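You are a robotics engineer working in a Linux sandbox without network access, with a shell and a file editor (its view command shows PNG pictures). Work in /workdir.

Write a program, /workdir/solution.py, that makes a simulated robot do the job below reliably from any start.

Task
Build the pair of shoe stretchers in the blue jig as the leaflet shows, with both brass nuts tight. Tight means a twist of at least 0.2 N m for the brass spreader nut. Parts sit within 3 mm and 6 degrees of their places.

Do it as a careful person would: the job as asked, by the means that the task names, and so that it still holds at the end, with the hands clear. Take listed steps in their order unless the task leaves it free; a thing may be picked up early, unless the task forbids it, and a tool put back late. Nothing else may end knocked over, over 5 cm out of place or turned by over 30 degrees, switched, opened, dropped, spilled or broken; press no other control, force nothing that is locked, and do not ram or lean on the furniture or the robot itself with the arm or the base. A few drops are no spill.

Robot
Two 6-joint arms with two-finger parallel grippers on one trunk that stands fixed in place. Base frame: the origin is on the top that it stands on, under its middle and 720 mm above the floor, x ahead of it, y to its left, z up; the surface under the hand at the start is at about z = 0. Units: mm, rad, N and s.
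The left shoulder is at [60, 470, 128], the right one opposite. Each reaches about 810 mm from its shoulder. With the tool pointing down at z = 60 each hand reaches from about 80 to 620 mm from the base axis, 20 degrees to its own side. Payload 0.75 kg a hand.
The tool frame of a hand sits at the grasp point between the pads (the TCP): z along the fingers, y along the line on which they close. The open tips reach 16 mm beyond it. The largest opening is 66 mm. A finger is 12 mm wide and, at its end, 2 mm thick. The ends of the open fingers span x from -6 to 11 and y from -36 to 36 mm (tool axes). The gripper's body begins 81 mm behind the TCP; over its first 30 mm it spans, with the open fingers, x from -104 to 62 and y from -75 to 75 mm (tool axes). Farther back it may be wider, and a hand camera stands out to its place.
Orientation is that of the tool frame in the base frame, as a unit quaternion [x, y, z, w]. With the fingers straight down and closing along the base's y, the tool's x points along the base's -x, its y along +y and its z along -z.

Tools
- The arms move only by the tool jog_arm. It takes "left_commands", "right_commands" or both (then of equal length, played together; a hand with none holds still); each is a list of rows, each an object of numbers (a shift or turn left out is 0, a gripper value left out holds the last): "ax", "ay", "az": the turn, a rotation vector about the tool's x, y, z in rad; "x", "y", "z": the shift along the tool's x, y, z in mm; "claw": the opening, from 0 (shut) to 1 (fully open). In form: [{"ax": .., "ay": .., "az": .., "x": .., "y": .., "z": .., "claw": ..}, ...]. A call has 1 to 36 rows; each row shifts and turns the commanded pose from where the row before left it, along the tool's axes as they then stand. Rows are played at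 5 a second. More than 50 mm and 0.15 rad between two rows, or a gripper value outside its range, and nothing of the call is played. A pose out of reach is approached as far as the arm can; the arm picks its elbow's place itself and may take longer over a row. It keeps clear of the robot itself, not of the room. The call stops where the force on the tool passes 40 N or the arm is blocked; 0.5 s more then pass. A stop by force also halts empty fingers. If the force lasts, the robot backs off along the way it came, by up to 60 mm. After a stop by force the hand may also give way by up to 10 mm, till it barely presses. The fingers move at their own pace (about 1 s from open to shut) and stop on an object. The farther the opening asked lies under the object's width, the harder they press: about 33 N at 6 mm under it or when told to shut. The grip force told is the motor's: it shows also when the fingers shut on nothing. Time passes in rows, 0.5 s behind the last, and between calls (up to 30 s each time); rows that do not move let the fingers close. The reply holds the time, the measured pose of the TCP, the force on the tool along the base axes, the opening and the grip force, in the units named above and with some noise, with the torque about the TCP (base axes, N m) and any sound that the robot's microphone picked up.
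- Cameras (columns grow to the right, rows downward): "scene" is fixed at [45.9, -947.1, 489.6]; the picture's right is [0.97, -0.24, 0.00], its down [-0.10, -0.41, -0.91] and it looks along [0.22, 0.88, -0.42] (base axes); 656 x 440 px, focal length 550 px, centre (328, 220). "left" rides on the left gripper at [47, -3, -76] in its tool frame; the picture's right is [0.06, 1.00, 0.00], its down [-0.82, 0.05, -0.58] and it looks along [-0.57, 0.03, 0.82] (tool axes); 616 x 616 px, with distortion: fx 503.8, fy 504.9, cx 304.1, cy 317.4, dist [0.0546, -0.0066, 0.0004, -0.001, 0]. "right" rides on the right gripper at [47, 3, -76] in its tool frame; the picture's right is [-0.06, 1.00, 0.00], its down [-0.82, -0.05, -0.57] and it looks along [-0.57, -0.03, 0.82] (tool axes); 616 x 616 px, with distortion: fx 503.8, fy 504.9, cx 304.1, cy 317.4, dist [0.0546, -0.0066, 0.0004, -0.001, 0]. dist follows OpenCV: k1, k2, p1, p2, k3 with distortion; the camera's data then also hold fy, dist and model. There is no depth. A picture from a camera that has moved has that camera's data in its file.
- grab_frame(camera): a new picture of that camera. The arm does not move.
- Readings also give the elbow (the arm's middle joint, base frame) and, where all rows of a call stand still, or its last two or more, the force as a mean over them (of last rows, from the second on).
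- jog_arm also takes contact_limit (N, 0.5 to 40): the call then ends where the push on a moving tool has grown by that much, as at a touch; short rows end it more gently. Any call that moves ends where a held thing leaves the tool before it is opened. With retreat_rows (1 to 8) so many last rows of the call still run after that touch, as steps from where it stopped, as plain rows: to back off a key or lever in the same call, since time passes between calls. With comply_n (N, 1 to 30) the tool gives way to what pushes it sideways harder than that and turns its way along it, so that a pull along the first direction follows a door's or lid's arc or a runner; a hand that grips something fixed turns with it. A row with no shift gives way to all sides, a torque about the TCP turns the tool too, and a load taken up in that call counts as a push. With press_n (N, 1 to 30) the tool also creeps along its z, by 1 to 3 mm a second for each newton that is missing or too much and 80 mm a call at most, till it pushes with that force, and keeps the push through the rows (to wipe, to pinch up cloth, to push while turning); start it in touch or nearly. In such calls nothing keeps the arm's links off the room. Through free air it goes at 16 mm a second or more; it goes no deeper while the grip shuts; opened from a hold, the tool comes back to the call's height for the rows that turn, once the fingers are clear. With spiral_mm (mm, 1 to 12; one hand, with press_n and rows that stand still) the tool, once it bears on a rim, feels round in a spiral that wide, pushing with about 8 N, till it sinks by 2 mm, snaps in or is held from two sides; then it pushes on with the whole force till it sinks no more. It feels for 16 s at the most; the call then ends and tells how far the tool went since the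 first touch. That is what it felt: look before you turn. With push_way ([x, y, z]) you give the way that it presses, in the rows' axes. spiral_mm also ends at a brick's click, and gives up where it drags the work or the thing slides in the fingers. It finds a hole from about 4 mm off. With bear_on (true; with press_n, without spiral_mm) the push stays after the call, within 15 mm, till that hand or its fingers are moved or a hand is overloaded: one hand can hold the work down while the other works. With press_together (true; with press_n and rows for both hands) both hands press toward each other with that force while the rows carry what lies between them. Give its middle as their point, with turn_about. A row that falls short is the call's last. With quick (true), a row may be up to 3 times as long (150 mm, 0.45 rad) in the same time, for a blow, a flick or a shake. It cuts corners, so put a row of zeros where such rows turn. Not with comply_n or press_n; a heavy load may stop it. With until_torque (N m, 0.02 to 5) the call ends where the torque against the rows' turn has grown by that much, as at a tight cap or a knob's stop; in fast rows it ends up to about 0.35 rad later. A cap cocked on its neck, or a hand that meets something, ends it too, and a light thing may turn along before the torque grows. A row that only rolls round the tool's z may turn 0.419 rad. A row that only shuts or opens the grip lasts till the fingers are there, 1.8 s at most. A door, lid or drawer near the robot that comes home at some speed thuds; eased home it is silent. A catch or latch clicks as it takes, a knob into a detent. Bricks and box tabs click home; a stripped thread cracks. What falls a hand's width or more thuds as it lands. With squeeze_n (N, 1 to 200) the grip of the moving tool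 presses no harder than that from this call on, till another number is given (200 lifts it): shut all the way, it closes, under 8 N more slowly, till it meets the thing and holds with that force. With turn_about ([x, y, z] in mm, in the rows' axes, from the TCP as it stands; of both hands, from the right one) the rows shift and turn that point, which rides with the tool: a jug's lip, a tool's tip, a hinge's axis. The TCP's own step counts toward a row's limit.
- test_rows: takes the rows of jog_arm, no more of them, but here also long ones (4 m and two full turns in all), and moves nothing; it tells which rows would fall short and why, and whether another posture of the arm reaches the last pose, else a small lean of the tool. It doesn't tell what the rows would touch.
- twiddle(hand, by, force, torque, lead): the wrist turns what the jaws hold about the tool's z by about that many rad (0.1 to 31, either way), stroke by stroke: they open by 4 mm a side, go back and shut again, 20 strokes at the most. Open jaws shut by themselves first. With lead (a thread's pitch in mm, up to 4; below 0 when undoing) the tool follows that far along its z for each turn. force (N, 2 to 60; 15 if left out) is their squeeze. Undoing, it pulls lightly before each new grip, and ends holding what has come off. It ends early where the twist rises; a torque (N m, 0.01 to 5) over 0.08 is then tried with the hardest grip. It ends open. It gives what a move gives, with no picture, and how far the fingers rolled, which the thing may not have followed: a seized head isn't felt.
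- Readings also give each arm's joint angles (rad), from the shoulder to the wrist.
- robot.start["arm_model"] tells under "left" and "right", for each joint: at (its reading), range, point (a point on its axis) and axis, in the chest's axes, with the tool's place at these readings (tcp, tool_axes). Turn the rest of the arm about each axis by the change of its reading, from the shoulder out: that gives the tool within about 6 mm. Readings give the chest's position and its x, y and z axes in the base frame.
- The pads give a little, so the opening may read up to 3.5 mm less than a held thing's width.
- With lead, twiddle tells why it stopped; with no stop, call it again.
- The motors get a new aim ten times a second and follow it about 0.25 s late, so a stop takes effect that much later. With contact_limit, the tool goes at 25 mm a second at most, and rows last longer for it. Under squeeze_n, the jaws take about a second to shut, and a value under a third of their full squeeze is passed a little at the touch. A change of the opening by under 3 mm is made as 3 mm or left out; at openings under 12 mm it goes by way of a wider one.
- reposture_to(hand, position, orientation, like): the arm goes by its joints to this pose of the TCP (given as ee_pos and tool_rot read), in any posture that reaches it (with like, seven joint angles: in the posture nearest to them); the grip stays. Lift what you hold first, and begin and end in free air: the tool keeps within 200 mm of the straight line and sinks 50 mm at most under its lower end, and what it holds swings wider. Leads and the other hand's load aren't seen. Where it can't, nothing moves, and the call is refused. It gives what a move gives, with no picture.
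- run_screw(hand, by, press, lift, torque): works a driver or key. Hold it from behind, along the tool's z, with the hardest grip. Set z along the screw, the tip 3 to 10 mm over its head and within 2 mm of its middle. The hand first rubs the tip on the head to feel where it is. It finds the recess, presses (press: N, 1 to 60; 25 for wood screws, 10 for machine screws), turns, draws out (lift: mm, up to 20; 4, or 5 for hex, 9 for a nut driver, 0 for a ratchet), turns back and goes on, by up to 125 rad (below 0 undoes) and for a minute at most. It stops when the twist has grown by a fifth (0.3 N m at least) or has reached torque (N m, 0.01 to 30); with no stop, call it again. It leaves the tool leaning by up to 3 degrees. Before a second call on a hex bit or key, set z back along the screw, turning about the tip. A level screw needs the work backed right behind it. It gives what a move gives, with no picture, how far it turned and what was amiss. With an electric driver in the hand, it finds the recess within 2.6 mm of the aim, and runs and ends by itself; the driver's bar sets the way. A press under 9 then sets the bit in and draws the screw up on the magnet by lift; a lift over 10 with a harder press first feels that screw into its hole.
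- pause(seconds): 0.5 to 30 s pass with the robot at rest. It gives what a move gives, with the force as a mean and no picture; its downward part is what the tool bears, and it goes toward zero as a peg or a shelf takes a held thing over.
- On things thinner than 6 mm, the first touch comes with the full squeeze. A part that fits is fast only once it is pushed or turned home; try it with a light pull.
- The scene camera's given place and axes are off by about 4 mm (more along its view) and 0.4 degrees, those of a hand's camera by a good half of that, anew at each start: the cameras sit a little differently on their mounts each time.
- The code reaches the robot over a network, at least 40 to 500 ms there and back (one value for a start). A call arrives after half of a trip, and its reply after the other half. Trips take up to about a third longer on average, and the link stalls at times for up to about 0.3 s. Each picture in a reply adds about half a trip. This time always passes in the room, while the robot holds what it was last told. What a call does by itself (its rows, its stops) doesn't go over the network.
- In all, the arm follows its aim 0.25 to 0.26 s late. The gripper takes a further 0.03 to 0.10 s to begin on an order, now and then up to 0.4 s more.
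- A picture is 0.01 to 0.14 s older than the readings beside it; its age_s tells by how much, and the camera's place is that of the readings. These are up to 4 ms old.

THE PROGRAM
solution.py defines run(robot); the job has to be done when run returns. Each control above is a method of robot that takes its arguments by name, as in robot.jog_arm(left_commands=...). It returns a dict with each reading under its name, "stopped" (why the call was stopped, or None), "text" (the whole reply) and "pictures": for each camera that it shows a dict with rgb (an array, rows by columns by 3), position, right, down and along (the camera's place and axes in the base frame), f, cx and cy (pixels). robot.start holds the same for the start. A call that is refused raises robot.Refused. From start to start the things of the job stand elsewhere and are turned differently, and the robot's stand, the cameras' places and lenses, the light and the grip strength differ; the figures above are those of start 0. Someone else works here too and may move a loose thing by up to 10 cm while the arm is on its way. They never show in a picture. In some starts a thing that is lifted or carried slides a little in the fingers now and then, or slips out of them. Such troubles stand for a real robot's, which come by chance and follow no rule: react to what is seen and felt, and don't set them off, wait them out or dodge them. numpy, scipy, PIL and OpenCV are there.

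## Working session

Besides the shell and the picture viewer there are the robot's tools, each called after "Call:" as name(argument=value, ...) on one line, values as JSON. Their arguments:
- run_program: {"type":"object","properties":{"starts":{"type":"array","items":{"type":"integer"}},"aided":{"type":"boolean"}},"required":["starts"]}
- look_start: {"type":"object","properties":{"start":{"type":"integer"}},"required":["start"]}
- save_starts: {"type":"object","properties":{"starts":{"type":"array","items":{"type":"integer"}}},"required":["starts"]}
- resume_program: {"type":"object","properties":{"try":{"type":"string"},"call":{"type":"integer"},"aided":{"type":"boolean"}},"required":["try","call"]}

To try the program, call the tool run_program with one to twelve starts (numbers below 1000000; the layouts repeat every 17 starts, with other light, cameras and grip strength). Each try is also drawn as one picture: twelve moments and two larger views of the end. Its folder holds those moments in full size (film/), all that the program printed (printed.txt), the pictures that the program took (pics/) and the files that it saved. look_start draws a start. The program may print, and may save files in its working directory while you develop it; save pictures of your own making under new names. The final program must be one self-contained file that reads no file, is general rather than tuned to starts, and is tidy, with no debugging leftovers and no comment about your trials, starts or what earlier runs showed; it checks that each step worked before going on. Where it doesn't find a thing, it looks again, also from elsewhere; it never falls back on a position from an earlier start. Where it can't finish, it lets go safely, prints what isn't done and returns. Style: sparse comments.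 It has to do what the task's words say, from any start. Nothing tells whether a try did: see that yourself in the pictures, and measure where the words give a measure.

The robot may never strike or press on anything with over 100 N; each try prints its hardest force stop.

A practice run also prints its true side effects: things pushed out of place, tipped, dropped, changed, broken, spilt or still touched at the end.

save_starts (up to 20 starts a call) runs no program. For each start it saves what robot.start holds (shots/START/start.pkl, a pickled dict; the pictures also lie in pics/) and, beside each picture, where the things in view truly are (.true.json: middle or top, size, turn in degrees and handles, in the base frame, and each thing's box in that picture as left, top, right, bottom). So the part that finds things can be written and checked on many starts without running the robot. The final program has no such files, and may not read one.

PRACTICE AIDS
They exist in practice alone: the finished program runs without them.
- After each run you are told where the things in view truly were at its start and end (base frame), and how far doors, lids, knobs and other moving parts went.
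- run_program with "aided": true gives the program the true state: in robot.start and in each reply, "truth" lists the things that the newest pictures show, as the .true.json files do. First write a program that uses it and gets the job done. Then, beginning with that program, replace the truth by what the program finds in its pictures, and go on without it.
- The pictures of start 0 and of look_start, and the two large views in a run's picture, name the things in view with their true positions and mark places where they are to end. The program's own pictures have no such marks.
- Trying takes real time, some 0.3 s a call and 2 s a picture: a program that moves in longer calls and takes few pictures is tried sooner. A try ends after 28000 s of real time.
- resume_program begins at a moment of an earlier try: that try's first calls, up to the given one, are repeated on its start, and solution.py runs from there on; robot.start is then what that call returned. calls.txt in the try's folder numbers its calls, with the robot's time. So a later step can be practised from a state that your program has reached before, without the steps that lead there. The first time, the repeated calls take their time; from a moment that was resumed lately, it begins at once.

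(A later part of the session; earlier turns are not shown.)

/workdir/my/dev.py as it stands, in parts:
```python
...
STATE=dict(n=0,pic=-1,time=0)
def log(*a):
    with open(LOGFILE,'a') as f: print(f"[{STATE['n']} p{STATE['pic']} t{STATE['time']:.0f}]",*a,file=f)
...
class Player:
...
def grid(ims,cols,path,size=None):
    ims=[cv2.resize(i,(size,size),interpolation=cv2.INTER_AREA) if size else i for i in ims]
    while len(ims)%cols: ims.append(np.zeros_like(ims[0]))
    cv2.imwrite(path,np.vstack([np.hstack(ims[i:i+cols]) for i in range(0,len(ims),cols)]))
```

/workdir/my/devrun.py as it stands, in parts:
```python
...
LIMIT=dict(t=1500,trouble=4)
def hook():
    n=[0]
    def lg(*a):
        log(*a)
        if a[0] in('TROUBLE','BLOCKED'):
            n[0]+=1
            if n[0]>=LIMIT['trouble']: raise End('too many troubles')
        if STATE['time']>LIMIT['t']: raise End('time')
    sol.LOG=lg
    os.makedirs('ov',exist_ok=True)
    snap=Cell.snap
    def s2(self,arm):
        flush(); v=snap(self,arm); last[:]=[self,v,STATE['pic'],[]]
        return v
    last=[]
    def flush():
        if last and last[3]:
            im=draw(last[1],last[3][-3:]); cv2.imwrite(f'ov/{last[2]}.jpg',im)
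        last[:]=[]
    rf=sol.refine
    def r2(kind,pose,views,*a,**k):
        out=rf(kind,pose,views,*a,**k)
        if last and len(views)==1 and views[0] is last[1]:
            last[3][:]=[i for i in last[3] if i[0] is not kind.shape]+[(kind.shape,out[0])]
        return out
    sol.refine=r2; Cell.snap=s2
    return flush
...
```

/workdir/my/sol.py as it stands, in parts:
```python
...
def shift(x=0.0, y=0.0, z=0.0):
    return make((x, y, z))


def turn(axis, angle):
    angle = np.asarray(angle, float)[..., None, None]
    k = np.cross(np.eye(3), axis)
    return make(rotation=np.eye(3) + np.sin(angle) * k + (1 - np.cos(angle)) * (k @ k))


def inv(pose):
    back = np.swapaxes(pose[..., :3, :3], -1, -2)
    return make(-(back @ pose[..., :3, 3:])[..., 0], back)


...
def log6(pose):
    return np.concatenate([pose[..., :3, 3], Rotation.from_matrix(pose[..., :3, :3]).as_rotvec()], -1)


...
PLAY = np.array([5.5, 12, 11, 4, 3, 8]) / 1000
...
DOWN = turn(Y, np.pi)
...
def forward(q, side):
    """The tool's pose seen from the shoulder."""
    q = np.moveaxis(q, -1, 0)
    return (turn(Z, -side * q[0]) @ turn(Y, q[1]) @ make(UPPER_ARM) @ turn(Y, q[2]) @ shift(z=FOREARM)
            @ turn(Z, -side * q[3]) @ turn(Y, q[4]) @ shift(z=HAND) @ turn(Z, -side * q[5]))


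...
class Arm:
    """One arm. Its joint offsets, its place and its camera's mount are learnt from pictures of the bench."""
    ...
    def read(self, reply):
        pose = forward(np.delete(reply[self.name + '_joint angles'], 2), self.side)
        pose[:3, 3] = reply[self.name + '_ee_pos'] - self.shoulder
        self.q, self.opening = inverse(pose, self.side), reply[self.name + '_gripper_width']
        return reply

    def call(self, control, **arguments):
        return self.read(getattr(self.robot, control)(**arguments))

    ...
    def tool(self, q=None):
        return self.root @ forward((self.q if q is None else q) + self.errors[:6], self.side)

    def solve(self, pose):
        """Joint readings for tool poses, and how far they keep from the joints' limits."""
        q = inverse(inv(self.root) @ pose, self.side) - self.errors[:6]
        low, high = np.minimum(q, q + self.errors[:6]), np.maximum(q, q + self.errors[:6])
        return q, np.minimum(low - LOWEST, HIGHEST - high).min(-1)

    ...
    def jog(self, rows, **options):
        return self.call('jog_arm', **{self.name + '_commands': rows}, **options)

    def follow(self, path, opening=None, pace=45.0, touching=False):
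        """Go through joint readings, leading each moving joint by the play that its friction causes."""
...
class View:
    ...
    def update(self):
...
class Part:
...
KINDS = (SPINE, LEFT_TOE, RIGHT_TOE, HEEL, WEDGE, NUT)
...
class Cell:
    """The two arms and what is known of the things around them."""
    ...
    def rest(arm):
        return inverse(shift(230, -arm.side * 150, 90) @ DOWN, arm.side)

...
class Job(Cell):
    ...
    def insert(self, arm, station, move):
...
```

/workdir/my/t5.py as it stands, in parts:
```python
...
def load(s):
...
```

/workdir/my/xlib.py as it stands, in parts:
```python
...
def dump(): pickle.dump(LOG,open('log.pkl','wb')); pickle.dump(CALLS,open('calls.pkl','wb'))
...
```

```bash
cd /workdir/my && cat > lg.sh <<'EOF'
#!/bin/bash
# lg.sh run [exclude-regex]
grep -E "^(\[|fingers|strokes|stopped|Trace|  File|[A-Za-z]*Error|sound|heard)" /workdir/runs/$1/log.txt | grep -Ev "\] (cedar|steel|black|brass|settle|${2:-zzzz})" | sed 's/  */ /g; s/np.float64//g' | cut -c1-${W:-170}
EOF
./lg.sh 012_start0 "plan|spine|at grip" | awk -F'[[ ]' '$2>=440' ; echo; ./lg.sh 012_start8 "plan|spine|at grip|load|miss|confirm|gripped|review|put|rests" | tail -42
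```

```text
[447 p122 t931] gripped 39.1 39.8
[449 p123 t933] load 0.84 (0, 0, 0) [-1.06 -0.47 -0.02 -1.1 1.92 -0.41] 39.1
[451 p124 t938] load 0.85 (0, 0, 0) [ 0.03 0.08 -0.04 0.29 -0.16 0.13] 39.1
[451 p124 t938] miss [-2.04 -2.08 13.19] slack [-0.02 0.06 0.03]
[457 p125 t949] load 0.86 (0, 0, 0) [ 0.01 0.05 0.02 0.15 -0.06 0.04] 39.1
[457 p125 t949] miss [-1.09 -1.18 2.93] slack [ 0.03 0.05 -0.04]
[459 p126 t952] load 0.87 (0, 0, 0) [-0. -0.01 -0. -0.03 0.02 -0.02] 39.1
[459 p126 t952] miss [ 0.64 -0.26 -1.53] slack [ 0.07 0.05 -0.08]
[465 p127 t963] load 0.87 (0, 0, 0) [ 0.01 0.02 -0.01 0.01 0. 0.03] 39.1
[465 p127 t963] miss [ 0.95 0.84 -5.06] slack [-0.01 -0.06 -0.03]
[466 p127 t965] down 28.6 [ 0.29 -0.17 32.16]
[467 p127 t968] down -1 [-0.22 0.76 0.88]
[471 p128 t972] SET wedge 1 0.4 [ 0.14 0.13 -0.77 1.06 1.53 0.12]
[479 p132 t989] confirm wedge 0.95 0.0 0.3 False
[483 p132 t997] gripped 29.5 30.0
[485 p133 t999] load 0.95 (0, 0, 0) [ 0.68 -0.09 0.04 -0.02 -0.05 0.38] 29.5
[487 p134 t1007] load 0.87 (0, 0, 0) [ 0.03 -0.01 0.1 0.01 -0.18 0.01] 29.5
[487 p134 t1007] miss [0.82 0.2 9.95] slack [ 0.02 0.13 -0. ]
[493 p135 t1018] load 0.84 (0, 0, 0) [-0.01 0.01 0.03 -0.01 0.01 -0.01] 29.5
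[493 p135 t1018] miss [ 0.07 0.56 -1.96] slack [-0.14 0.15 -0.18]
[499 p136 t1029] load 0.84 (0, 0, 0) [-0.02 -0. 0.06 0.02 -0.01 0.01] 29.5
[499 p136 t1029] miss [ 0.41 -0.84 -0.23] slack [-0.13 0.16 -0.14]
[505 p137 t1041] load 0.83 (0, 0, 0) [ 0.01 0.01 -0. -0.01 0.01 -0.02] 29.5
[505 p137 t1041] miss [-0.03 -0.04 -4. ] slack [-0.09 0.15 -0.08]
[506 p137 t1042] down 28.6 [-0.23 0.05 26.92]
[507 p137 t1045] down -1 [-0.37 0.16 0.62]
[511 p138 t1050] SET wedge -1 0.46 [ 0.5 -0.18 -0.05 -0.52 -0.6 -0.2 ]
[521 p142 t1074] confirm nut 0.69 0.2 0.1 False
[525 p142 t1081] gripped 24.8 25.6
[527 p143 t1083] load 0.73 (0, 0, 0) [ 0.18 0.01 -0.45 0.25 1.46 0.03] 24.8
[529 p144 t1088] load 0.66 (6, 6, 0.25) [-0.19 -0.1 -0.02 -0.35 0.59 0.14] 24.8
[529 p144 t1088] miss [-0.87 -1.6 13.64] slack [ 0.02 0.06 -0.02]
[535 p145 t1100] load 0.67 (6, 6, 0.25) [ 0.63 -0.02 -0.07 0.1 -2.58 0.09] 24.8
[535 p145 t1100] miss [-1.56 -2.86 0.77] slack [-0.13 0.2 0.04]
[541 p146 t1111] load 0.66 (6, 6, 0.25) [ 0.04 0.16 -0.26 0.48 0.31 0.14] 24.8
[541 p146 t1111] miss [0.19 1.07 1.54] slack [0.11 0.02 0.06]
[547 p147 t1123] load 0.67 (6, 6, 0.25) [-0.52 -0.01 0.33 0.1 1.67 0.02] 24.8
[547 p147 t1123] miss [-1.23 -2.05 -0.98] slack [ 0. -0. 0.]
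[548 p147 t1125] down [-0.39 -1.96 12.53]
[549 p147 t1148] STOPPED twiddle the grip shut on nothing
[549 p147 t1148] twiddle [ 0.58 -3.52 2.79] the grip shut on nothing time: 1147.8
fingers rolled: 5.061
stopped: the grip shut on nothing
[553 p148 t1153] NUT 0.1324910674507574 [ 0.17 0.54 -2.22 -0. -0.01 -0. ]
[556 p149 t1164] confirm nut 0.77 0.2 0.2 False
[560 p149 t1171] gripped 24.1 25.6
[562 p150 t1173] load 0.74 (0, 0, 0) [ 0.44 0.16 -0.79 -0.09 0.64 -0.18] 24.1
[565 p151 t1183] load 0.65 (6, 6, 0.25) [-0.65 -0.13 0.31 -0.53 2.26 0.11] 24.1
[565 p151 t1183] miss [ 2.48 -0.37 13.13] slack [0. 0.03 0.16]
[571 p152 t1194] load 0.66 (6, 6, 0.25) [ 0.17 -0.08 1.08 0.01 -4.54 0.12] 24.0
[571 p152 t1194] miss [ 0.07 -1.81 -0.46] slack [-0.29 0.06 0.08]
[577 p153 t1206] load 0.67 (6, 6, 0.25) [-0.37 0.01 0.56 0.48 0.71 -0.18] 24.0
[577 p153 t1206] miss [-0.03 -0.65 -4.65] slack [-0.09 -0.05 0.03]
[583 p154 t1217] load 0.68 (6, 6, 0.25) [ 0.39 0.01 -0.76 -0.18 -0.13 -0. ] 24.0
[583 p154 t1217] miss [-1.22 0.13 -2.38] slack [-0.03 -0.07 0.01]
[584 p154 t1219] down [ 0.41 -0.77 6.07]
[585 p154 t1281] twiddle [ 0.63 1.21 -5.76] None time: 1280.7
fingers rolled: 4.625
[586 p154 t1365] twiddle [ 1.21 -1.76 -1.43] None time: 1365.3
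fingers rolled: 4.241
[586 p154 t1365] END time
[586 p154 t1365] cpu 82.699470317

[240 p77 t517] down 17.3 [ 0.33 -0.15 18.64]
[241 p77 t519] down -1 [-0.27 0.16 0.67]
[245 p78 t524] SET left toe half -1 0.97 [-0.88 0.16 0.34 -0.04 0.1 0.09]
[274 p84 t577] down 17.3 [ 4.04 -0.08 24.2 ]
[275 p84 t579] BLOCKED
[296 p88 t616] down 17.3 [ 0.05 -0.31 16.18]
[297 p88 t618] down -1 [ 0.11 -0.32 -0.5 ]
[301 p89 t623] SET right toe half 1 0.97 [-0.53 -0.49 -1.32 0.46 -0.4 0.08]
[326 p94 t674] down 17.3 [ 0.08 0.09 15.48]
[327 p94 t676] down -1 [-0.42 0.59 0.36]
[331 p95 t682] SET right toe half -1 0.93 [ 0.01 0.61 0.77 -0.05 -0.09 -0.24]
[362 p101 t742] down 17.3 [-0.43 -0.25 12.54]
[363 p101 t744] down -1 [-0.24 -0.81 -0.68]
[367 p102 t750] SET heel block 1 0.84 [-0.99 -0.64 -0.31 0.3 0.03 -0.03]
[385 p106 t784] down 17.3 [-0.39 0.22 17.23]
[386 p106 t786] down -1 [ 0.12 -0.19 0.43]
[390 p107 t792] SET heel block -1 0.84 [-0.15 -0.61 0.83 -0.18 0.16 -0.05]
[422 p113 t857] down 28.6 [ 1.38 0.94 37.15]
[423 p113 t859] BLOCKED
[440 p117 t893] down 28.6 [ 0.25 -1.07 29.34]
[441 p117 t895] down -1 [-0.11 -0.96 0.32]
[445 p118 t900] SET wedge 1 0.27 [ 0.29 0.26 -1.11 -0.52 -1. 0.01]
[480 p127 t971] down 28.6 [-0.94 -0.83 29.57]
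[481 p127 t974] down -1 [ 0.42 0.3 -0.08]
[485 p128 t978] SET wedge -1 0.44 [ 0.62 0.66 -0.31 0.75 0.33 -0.34]
[522 p137 t1059] down [-0.09 -1.51 11.08]
[523 p137 t1132] twiddle [ 2.07 -1.05 -14.36] None time: 1131.6
fingers rolled: 5.079
strokes: 6
[524 p137 t1197] twiddle [-2.47 -2.95 -8.98] None time: 1196.6
fingers rolled: 0.052
strokes: 3
[525 p137 t1254] STOPPED twiddle the arm has no room for the strokes
[525 p137 t1254] twiddle [ 0.26 -1.14 2.3 ] the arm has no room for the strokes time: 1253.6
fingers rolled: 0.052
strokes: 3
stopped: the arm has no room for the strokes
[526 p137 t1255] TROUBLE the left arm cannot go that way
[526 p137 t1255] no grip takes the nut to its place
[544 p141 t1297] no grip takes the nut to its place
[547 p142 t1309] END time
[547 p142 t1309] cpu 80.725747466
```

```bash
cd /workdir/my && python - <<'EOF'
s=open('devrun.py').read()
s=s.replace("def hook():","""import copyreg
def kind_by(n): return [k for k in KINDS if k.name==n][0]
def mkpart(k,d):
    p=Part(k,None); p.__dict__.update(d); return p
copyreg.pickle(Kind,lambda k:(kind_by,(k.name,)))
copyreg.pickle(Part,lambda p:(mkpart,(p.kind,{k:v for k,v in p.__dict__.items() if k not in('kind','shape')})))
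def save(job):
    os.makedirs('ck',exist_ok=True); r=job.arms[0].robot; f=[a.first for a in job.arms]; jr=job.__dict__.pop('robot',None)
    for a in job.arms: a.robot=None; a.first={**a.first,'rgb':None}; a.mat_tones=[np.vstack(a.mat_tones)[::3]] if len(a.mat_tones)>10**9 else a.mat_tones
    pickle.dump(job,open(f"ck/{STATE['n']}.pkl",'wb'))
    for a,x in zip(job.arms,f): a.robot=r; a.first=x
    if jr: job.robot=jr
def restore(path,robot):
    job=pickle.load(open(path,'rb')); job.robot=robot
    for a in job.arms: a.robot=robot; a.first['rgb']=np.zeros((616,616,3),np.uint8)
    return job
def hook():
    adv=Job.advance
    def a2(self,kind,station):
        save(self); log('--',kind.name,station); return adv(self,kind,station)
    Job.advance=a2""")
open('devrun.py','w').write(s)
EOF
cat > replay.py <<'EOF'
import sys,os
import dev,devrun
run='/workdir/runs/'+sys.argv[1]; os.chdir(run); dev.LOGFILE='replay.txt'
if os.path.exists('replay.txt'): os.remove('replay.txt')
devrun.run(dev.Player(run,int(sys.argv[2]) if len(sys.argv)>2 else 10**9),t=1e9,trouble=99)
EOF
(python replay.py 012_start0 & python replay.py 012_start8; wait); grep -e "-- " ../runs/012_start8/replay.txt | tail -8;  grep -e "-- " ../runs/012_start0/replay.txt | tail -5; cat > ovs.py <<'EOF'
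import sys,cv2,os
from dev import grid
run='/workdir/runs/'+sys.argv[1]; ims=[]
for n in sys.argv[3:]:
    p=f'{run}/ov/{n}.jpg'
    im=cv2.imread(p) if os.path.exists(p) else cv2.imread(f'{run}/tp/{n}.png')[::-1,::-1].copy()
    cv2.putText(im,n,(10,40),0,1.2,(0,255,255),2); ims.append(im)
size=int(sys.argv[2]); grid(ims,min(len(ims),1700//size),'/workdir/my/o.png',size)
EOF
python ovs.py 012_start0 420 53 73 99 113 127 128 147 148
```

```text
END tape ended
END tape ended
[423 p113 t859] -- wedge 1
[451 p121 t912] -- wedge -1
[459 p123 t929] -- wedge -1
[492 p131 t996] -- nut 1
[501 p133 t1017] -- nut 1
[526 p137 t1255] -- nut 1
[535 p139 t1278] -- nut 1
[544 p141 t1297] -- nut 1
[485 p133 t999] -- wedge -1
[518 p141 t1067] -- nut 1
[527 p143 t1083] -- nut 1
[553 p148 t1153] -- nut -1
[562 p150 t1173] -- nut -1
```

View /workdir/my/o.png

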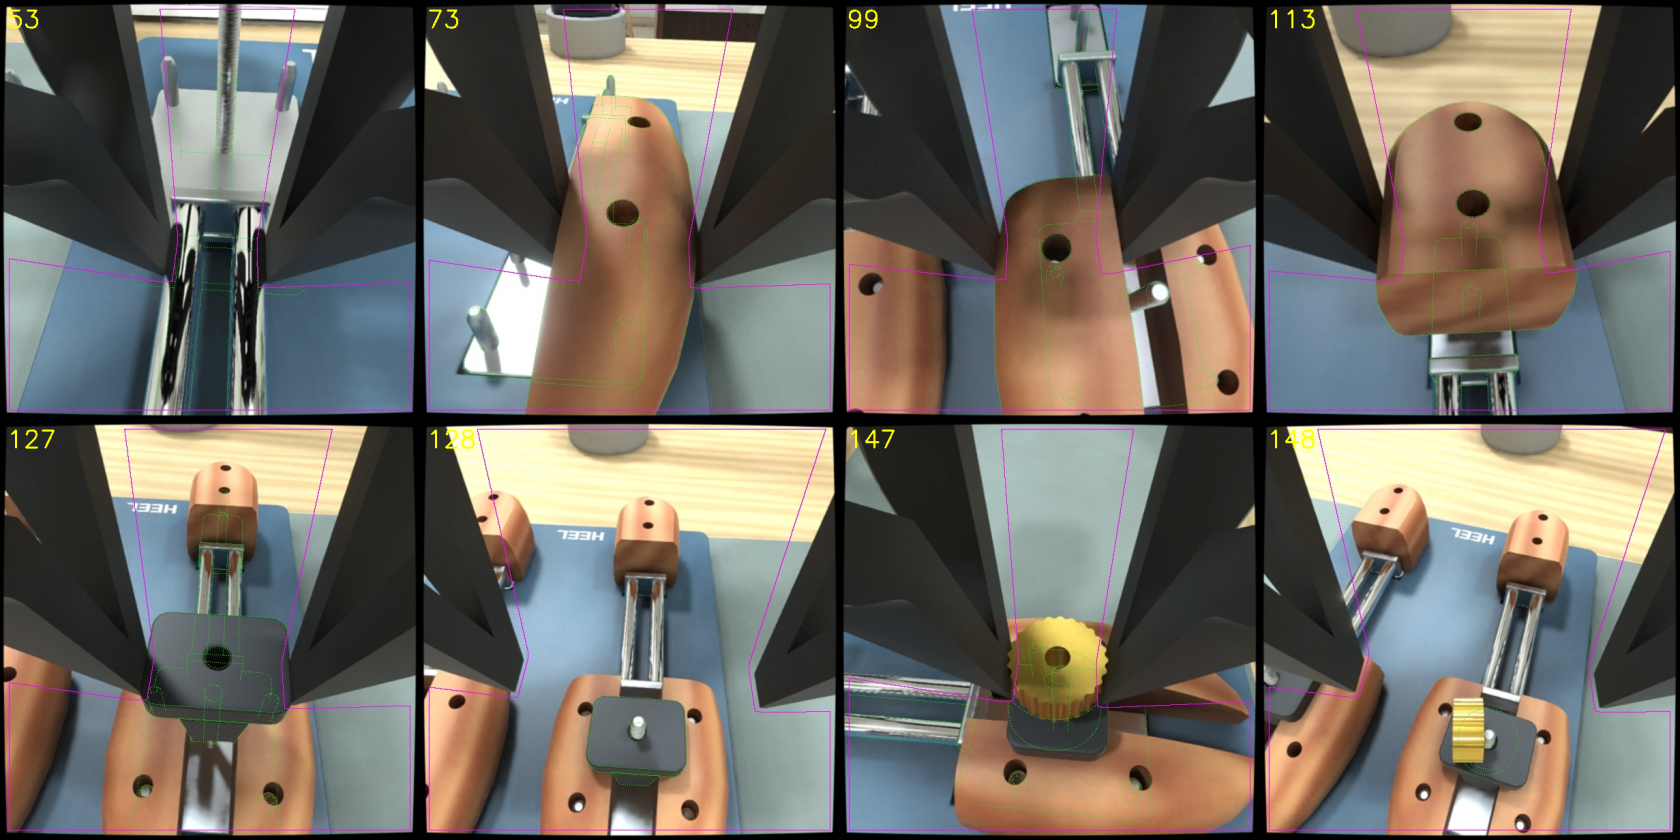

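```bash
cd /workdir/my && cat > ../solution.py <<'EOF'
import sys; sys.path.insert(0,'/workdir/my')
from dev import *
from sol import *
def run(robot):
    arms=[Arm(robot,'left'),Arm(robot,'right')]
    for a in arms: a.follow([Cell.rest(a)],30)
    rng=np.random.default_rng(1); R=[]
    for arm in arms:
        s=arm.side
        for pi,P in enumerate((shift(400,s*55,110)@DOWN, shift(375,-s*25,110)@turn(Y,-.26)@DOWN)):
            if pi==1 and s==1: continue
            q0=arm.solve(P)[0]; arm.follow([q0])
            T=arm.tool(); r=arm.call('reposture_to',hand=arm.name,position=T[:3,3].tolist(),orientation=Rotation.from_matrix(T[:3,:3]).as_quat().tolist())
            cmd=[arm.q.copy()]
            def go(path):
                poses=forward(np.array([cmd[0],*path]),s); steps=log6(inv(poses[:-1])@poses[1:])
                arm.jog([dict(zip(('x','y','z','ax','ay','az'),map(float,st))) for st in steps]); cmd[0]=np.array(path[-1])
            go(np.linspace(cmd[0],q0,4)[1:])
            up=arm.solve(shift(z=18)@P)[0]-q0; allj=np.array([1,-1,-1,1,1,1.])
            pats={'v3':(up,6),'v9':(up,2),'v18':(up,1),'a25/3':(allj*.025+allj*PLAY,3),'a25/1':(allj*.025+allj*PLAY,1),'a45/2':(allj*.045+allj*PLAY,2),'a45/1':(allj*.04+allj*PLAY,1)}
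            for name,(d,n) in pats.items():
                for k in range(8):
                    q=q0+rng.uniform(-.004,.004,6)
                    lead=np.sign(d)*PLAY if name[0]=='v' else 0
                    if name[0]=='v': dd=d+2*lead*(np.abs(d)>.003); path=[q+dd,q+dd]+[q+d*t for t in np.linspace(1,0,n+1)[1:]]
                    else: path=[q+d,q+d]+[q+d*t for t in np.linspace(1,0,n+1)[1:]]
                    go(path); a=arm.q.copy()
                    if k%4==3: arm.call('pause',seconds=1.5)
                    R.append((arm.name,pi,name,q,a,arm.q.copy()))
            arm.lead=np.zeros(6)
        arm.follow([Cell.rest(arm)])
    pickle.dump(R,open('R.pkl','wb'))
EOF
cat > t11.py <<'EOF'
from dev import *
from sol import *
import collections
for run in sys.argv[1:]:
    R=pickle.load(open(f'../runs/{run}/R.pkl','rb')); G=collections.defaultdict(list)
    for n,pi,name,q,a,b in R: G[n,pi,name].append((q,a,b))
    for (n,pi,name),v in G.items():
        q,a,b=map(np.array,zip(*v[1:])); s=1 if n=='left' else -1
        d=(forward(a,s)[:,:3,3]-forward(q,s)[:,:3,3])@turn(Z,s*q[0,0])[:3,:3].T
        print(n[0],pi,name.ljust(6),'lag',((q-a).mean(0)*1000).round(0),'sd',((q-a).std(0)*1000).round(1),'cart',d.std(0).round(2),'creep',(np.abs(b-a).max(0)*1000).round(0))
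EOF
```

```text
(no output)
```

Call:
run_program(starts=[1,2])

```text
start 1: the program crashed; ended at 99 s after 60 calls; force stops 0; side effects: none; picture: runs/013_start1/film.png
truly, at the start (base frame, mm): stretcher spine middle [343.0, 175.0, 39.0], turned -90.0 degrees; cedar toe half middle [407.0, -233.0, 27.0], turned -90.0 degrees; cedar toe half middle [407.0, -166.0, 27.0], turned -90.0 degrees; cedar heel block middle [185.0, -264.0, 28.0], turned 166.0 degrees; spreader wedge middle [314.0, 379.0, 24.0], turned -40.0 degrees; stretcher spine middle [343.0, 270.0, 39.0], turned -90.0 degrees; cedar toe half middle [386.0, -463.0, 17.0], turned 95.0 degrees; cedar toe half middle [407.0, -301.0, 27.0], turned -90.0 degrees; cedar heel block middle [290.0, -202.0, 32.0], turned 19.0 degrees; spreader wedge middle [494.0, 231.0, 24.0], turned 175.0 degrees; brass spreader nut middle [218.0, 417.0, 17.0], turned -35.0 degrees; brass spreader nut middle [203.0, -394.0, 17.0], turned -147.0 degrees; stretcher jig middle [348.0, 0.0, 18.0], turned -90.0 degrees; stretcher board middle [348.0, 0.0, 11.0], turned -90.0 degrees; leaflet middle [625.0, -32.0, 133.0], turned -91.0 degrees
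truly, at the end (base frame, mm): stretcher spine middle [343.0, 175.0, 39.0], turned -90.0 degrees; cedar toe half middle [407.0, -233.0, 27.0], turned -90.0 degrees; cedar toe half middle [407.0, -166.0, 27.0], turned -90.0 degrees; cedar heel block middle [185.0, -264.0, 28.0], turned 166.0 degrees; spreader wedge middle [314.0, 379.0, 24.0], turned -40.0 degrees; stretcher spine middle [343.0, 270.0, 39.0], turned -90.0 degrees; cedar toe half middle [386.0, -463.0, 17.0], turned 95.0 degrees; cedar toe half middle [407.0, -301.0, 27.0], turned -90.0 degrees; cedar heel block middle [290.0, -202.0, 32.0], turned 19.0 degrees; spreader wedge middle [494.0, 231.0, 24.0], turned 175.0 degrees; brass spreader nut middle [218.0, 417.0, 17.0], turned -35.0 degrees; brass spreader nut middle [203.0, -394.0, 17.0], turned -147.0 degrees; stretcher jig middle [348.0, 0.0, 18.0], turned -90.0 degrees; stretcher board middle [348.0, 0.0, 11.0], turned -90.0 degrees; leaflet middle [625.0, -32.0, 133.0], turned -91.0 degrees
Traceback (most recent call last):
  File "solution.py", line 27, in run
    go(path); a=arm.q.copy()
    ~~^^^^^^
  File "solution.py", line 17, in go
    arm.jog([dict(zip(('x','y','z','ax','ay','az'),map(float,st))) for st in steps]); cmd[0]=np.array(path[-1])
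    ~~~~~~~^^^^^^^^^^^^^^^^^^^^^^^^^^^^^^^^^^^^^^^^^^^^^^^^^^^^^^^^^^^^^^^^^^^^^^^^^
  File "/workdir/my/sol.py", line 381, in jog
    return self.call('jog_arm', **{self.name + '_commands': rows}, **options)
           ~~~~~~~~~^^^^^^^^^^^^^^^^^^^^^^^^^^^^^^^^^^^^^^^^^^^^^^^^^^^^^^^^^
  File "/workdir/my/sol.py", line 325, in call
    return self.read(getattr(self.robot, control)(**arguments))
                     ~~~~~~~~~~~~~~~~~~~~~~~~~~~~^^^^^^^^^^^^^
Refused: row 1 steps farther than a row can; nothing moved

start 2: the program crashed; ended at 92 s after 60 calls; force stops 0; side effects: none; picture: runs/013_start2/film.png
truly, at the start (base frame, mm): stretcher spine middle [343.0, 175.0, 39.0], turned -90.0 degrees; cedar toe half middle [407.0, -233.0, 27.0], turned -90.0 degrees; cedar toe half middle [407.0, -166.0, 27.0], turned -90.0 degrees; cedar heel block middle [209.0, -397.0, 32.0], turned -81.0 degrees; spreader wedge middle [392.0, 360.0, 24.0], turned 21.0 degrees; stretcher spine middle [343.0, 270.0, 39.0], turned -90.0 degrees; cedar toe half middle [407.0, -368.0, 27.0], turned -90.0 degrees; cedar toe half middle [373.0, -468.0, 17.0], turned -80.0 degrees; cedar heel block middle [208.0, -183.0, 32.0], turned 83.0 degrees; spreader wedge middle [509.0, 349.0, 14.0], turned 6.0 degrees; brass spreader nut middle [204.0, 236.0, 17.0], turned -39.0 degrees; brass spreader nut middle [250.0, -238.0, 17.0], turned -157.0 degrees; stretcher jig middle [348.0, 0.0, 18.0], turned -90.0 degrees; stretcher board middle [348.0, 0.0, 11.0], turned -90.0 degrees; leaflet middle [624.0, 28.0, 133.0], turned -93.0 degrees
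truly, at the end (base frame, mm): stretcher spine middle [343.0, 175.0, 39.0], turned -90.0 degrees; cedar toe half middle [407.0, -233.0, 27.0], turned -90.0 degrees; cedar toe half middle [407.0, -166.0, 27.0], turned -90.0 degrees; cedar heel block middle [209.0, -397.0, 32.0], turned -81.0 degrees; spreader wedge middle [392.0, 360.0, 24.0], turned 21.0 degrees; stretcher spine middle [343.0, 270.0, 39.0], turned -90.0 degrees; cedar toe half middle [407.0, -368.0, 27.0], turned -90.0 degrees; cedar toe half middle [373.0, -468.0, 17.0], turned -80.0 degrees; cedar heel block middle [208.0, -183.0, 32.0], turned 83.0 degrees; spreader wedge middle [509.0, 349.0, 14.0], turned 6.0 degrees; brass spreader nut middle [250.0, -238.0, 17.0], turned -157.0 degrees; stretcher jig middle [348.0, 0.0, 18.0], turned -90.0 degrees; stretcher board middle [348.0, 0.0, 11.0], turned -90.0 degrees; leaflet middle [624.0, 28.0, 133.0], turned -93.0 degrees
Traceback (most recent call last):
  File "solution.py", line 27, in run
    go(path); a=arm.q.copy()
    ~~^^^^^^
  File "solution.py", line 17, in go
    arm.jog([dict(zip(('x','y','z','ax','ay','az'),map(float,st))) for st in steps]); cmd[0]=np.array(path[-1])
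    ~~~~~~~^^^^^^^^^^^^^^^^^^^^^^^^^^^^^^^^^^^^^^^^^^^^^^^^^^^^^^^^^^^^^^^^^^^^^^^^^
  File "/workdir/my/sol.py", line 381, in jog
    return self.call('jog_arm', **{self.name + '_commands': rows}, **options)
           ~~~~~~~~~^^^^^^^^^^^^^^^^^^^^^^^^^^^^^^^^^^^^^^^^^^^^^^^^^^^^^^^^^
  File "/workdir/my/sol.py", line 325, in call
    return self.read(getattr(self.robot, control)(**arguments))
                     ~~~~~~~~~~~~~~~~~~~~~~~~~~~~^^^^^^^^^^^^^
Refused: row 1 steps farther than a row can; nothing moved
```

```bash
cd /workdir/my && python t11.py 013_start1 013_start2 | sed 's/  */ /g; s/\. / /g'
```

```text
Traceback (most recent call last):
  File "/workdir/my/t11.py", line 5, in <module>
    R=pickle.load(open(f'../runs/{run}/R.pkl','rb')); G=collections.defaultdict(list)
                  ~~~~^^^^^^^^^^^^^^^^^^^^^^^^^^^^^
FileNotFoundError: [Errno 2] No such file or directory: '../runs/013_start1/R.pkl'
```

```bash
cd /workdir; ls; ls my my/src; wc -l my/src/*.py
```

```text
my
pics
runs
shots
solution.py
start0
my:
__pycache__
a.png
an8.py
an8b.py
an9.py
b.png
build.sh
c.png
cal1.py
cal2.py
cal3.py
cal4.py
cal5.py
cams1.pkl
cams2.pkl
cams3.pkl
crop.py
dev.py
devrun.py
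ed.py
fit_heel.py
fit_rest.py
fit_rest2.py
fit_spine.py
fric.py
fric2.py
heel.pkl
jigmean.npy
kin.py
lg.sh
mont.py
nut.pkl
o.png
o1.txt
o2.txt
ovs.py
parts0.pkl
parts0.py
parts10.pkl
parts13.pkl
parts15.pkl
parts5.pkl
parts6.pkl
parts7.pkl
parts9.pkl
replay.py
scenes0.png
scenes1.png
scenes2.png
shapefit.py
sheet.py
sol.py
spine.pkl
spine2.pkl
src
t1.py
t10.py
t11.py
t2.py
t3.py
t4.py
t5.py
t6.py
t7.py
t8.py
t9.py
toe.pkl
toe2.pkl
truth.py
vis0.py
wedge.pkl
xlib.py

my/src:
a_geometry.py
b_shapes.py
c_arm.py
d_vision.py
e_parts.py
f_cell.py
g_plan.py
h_job.py
   79 my/src/a_geometry.py
  186 my/src/b_shapes.py
  167 my/src/c_arm.py
  239 my/src/d_vision.py
  239 my/src/e_parts.py
  191 my/src/f_cell.py
  123 my/src/g_plan.py
  285 my/src/h_job.py
 1509 total
```

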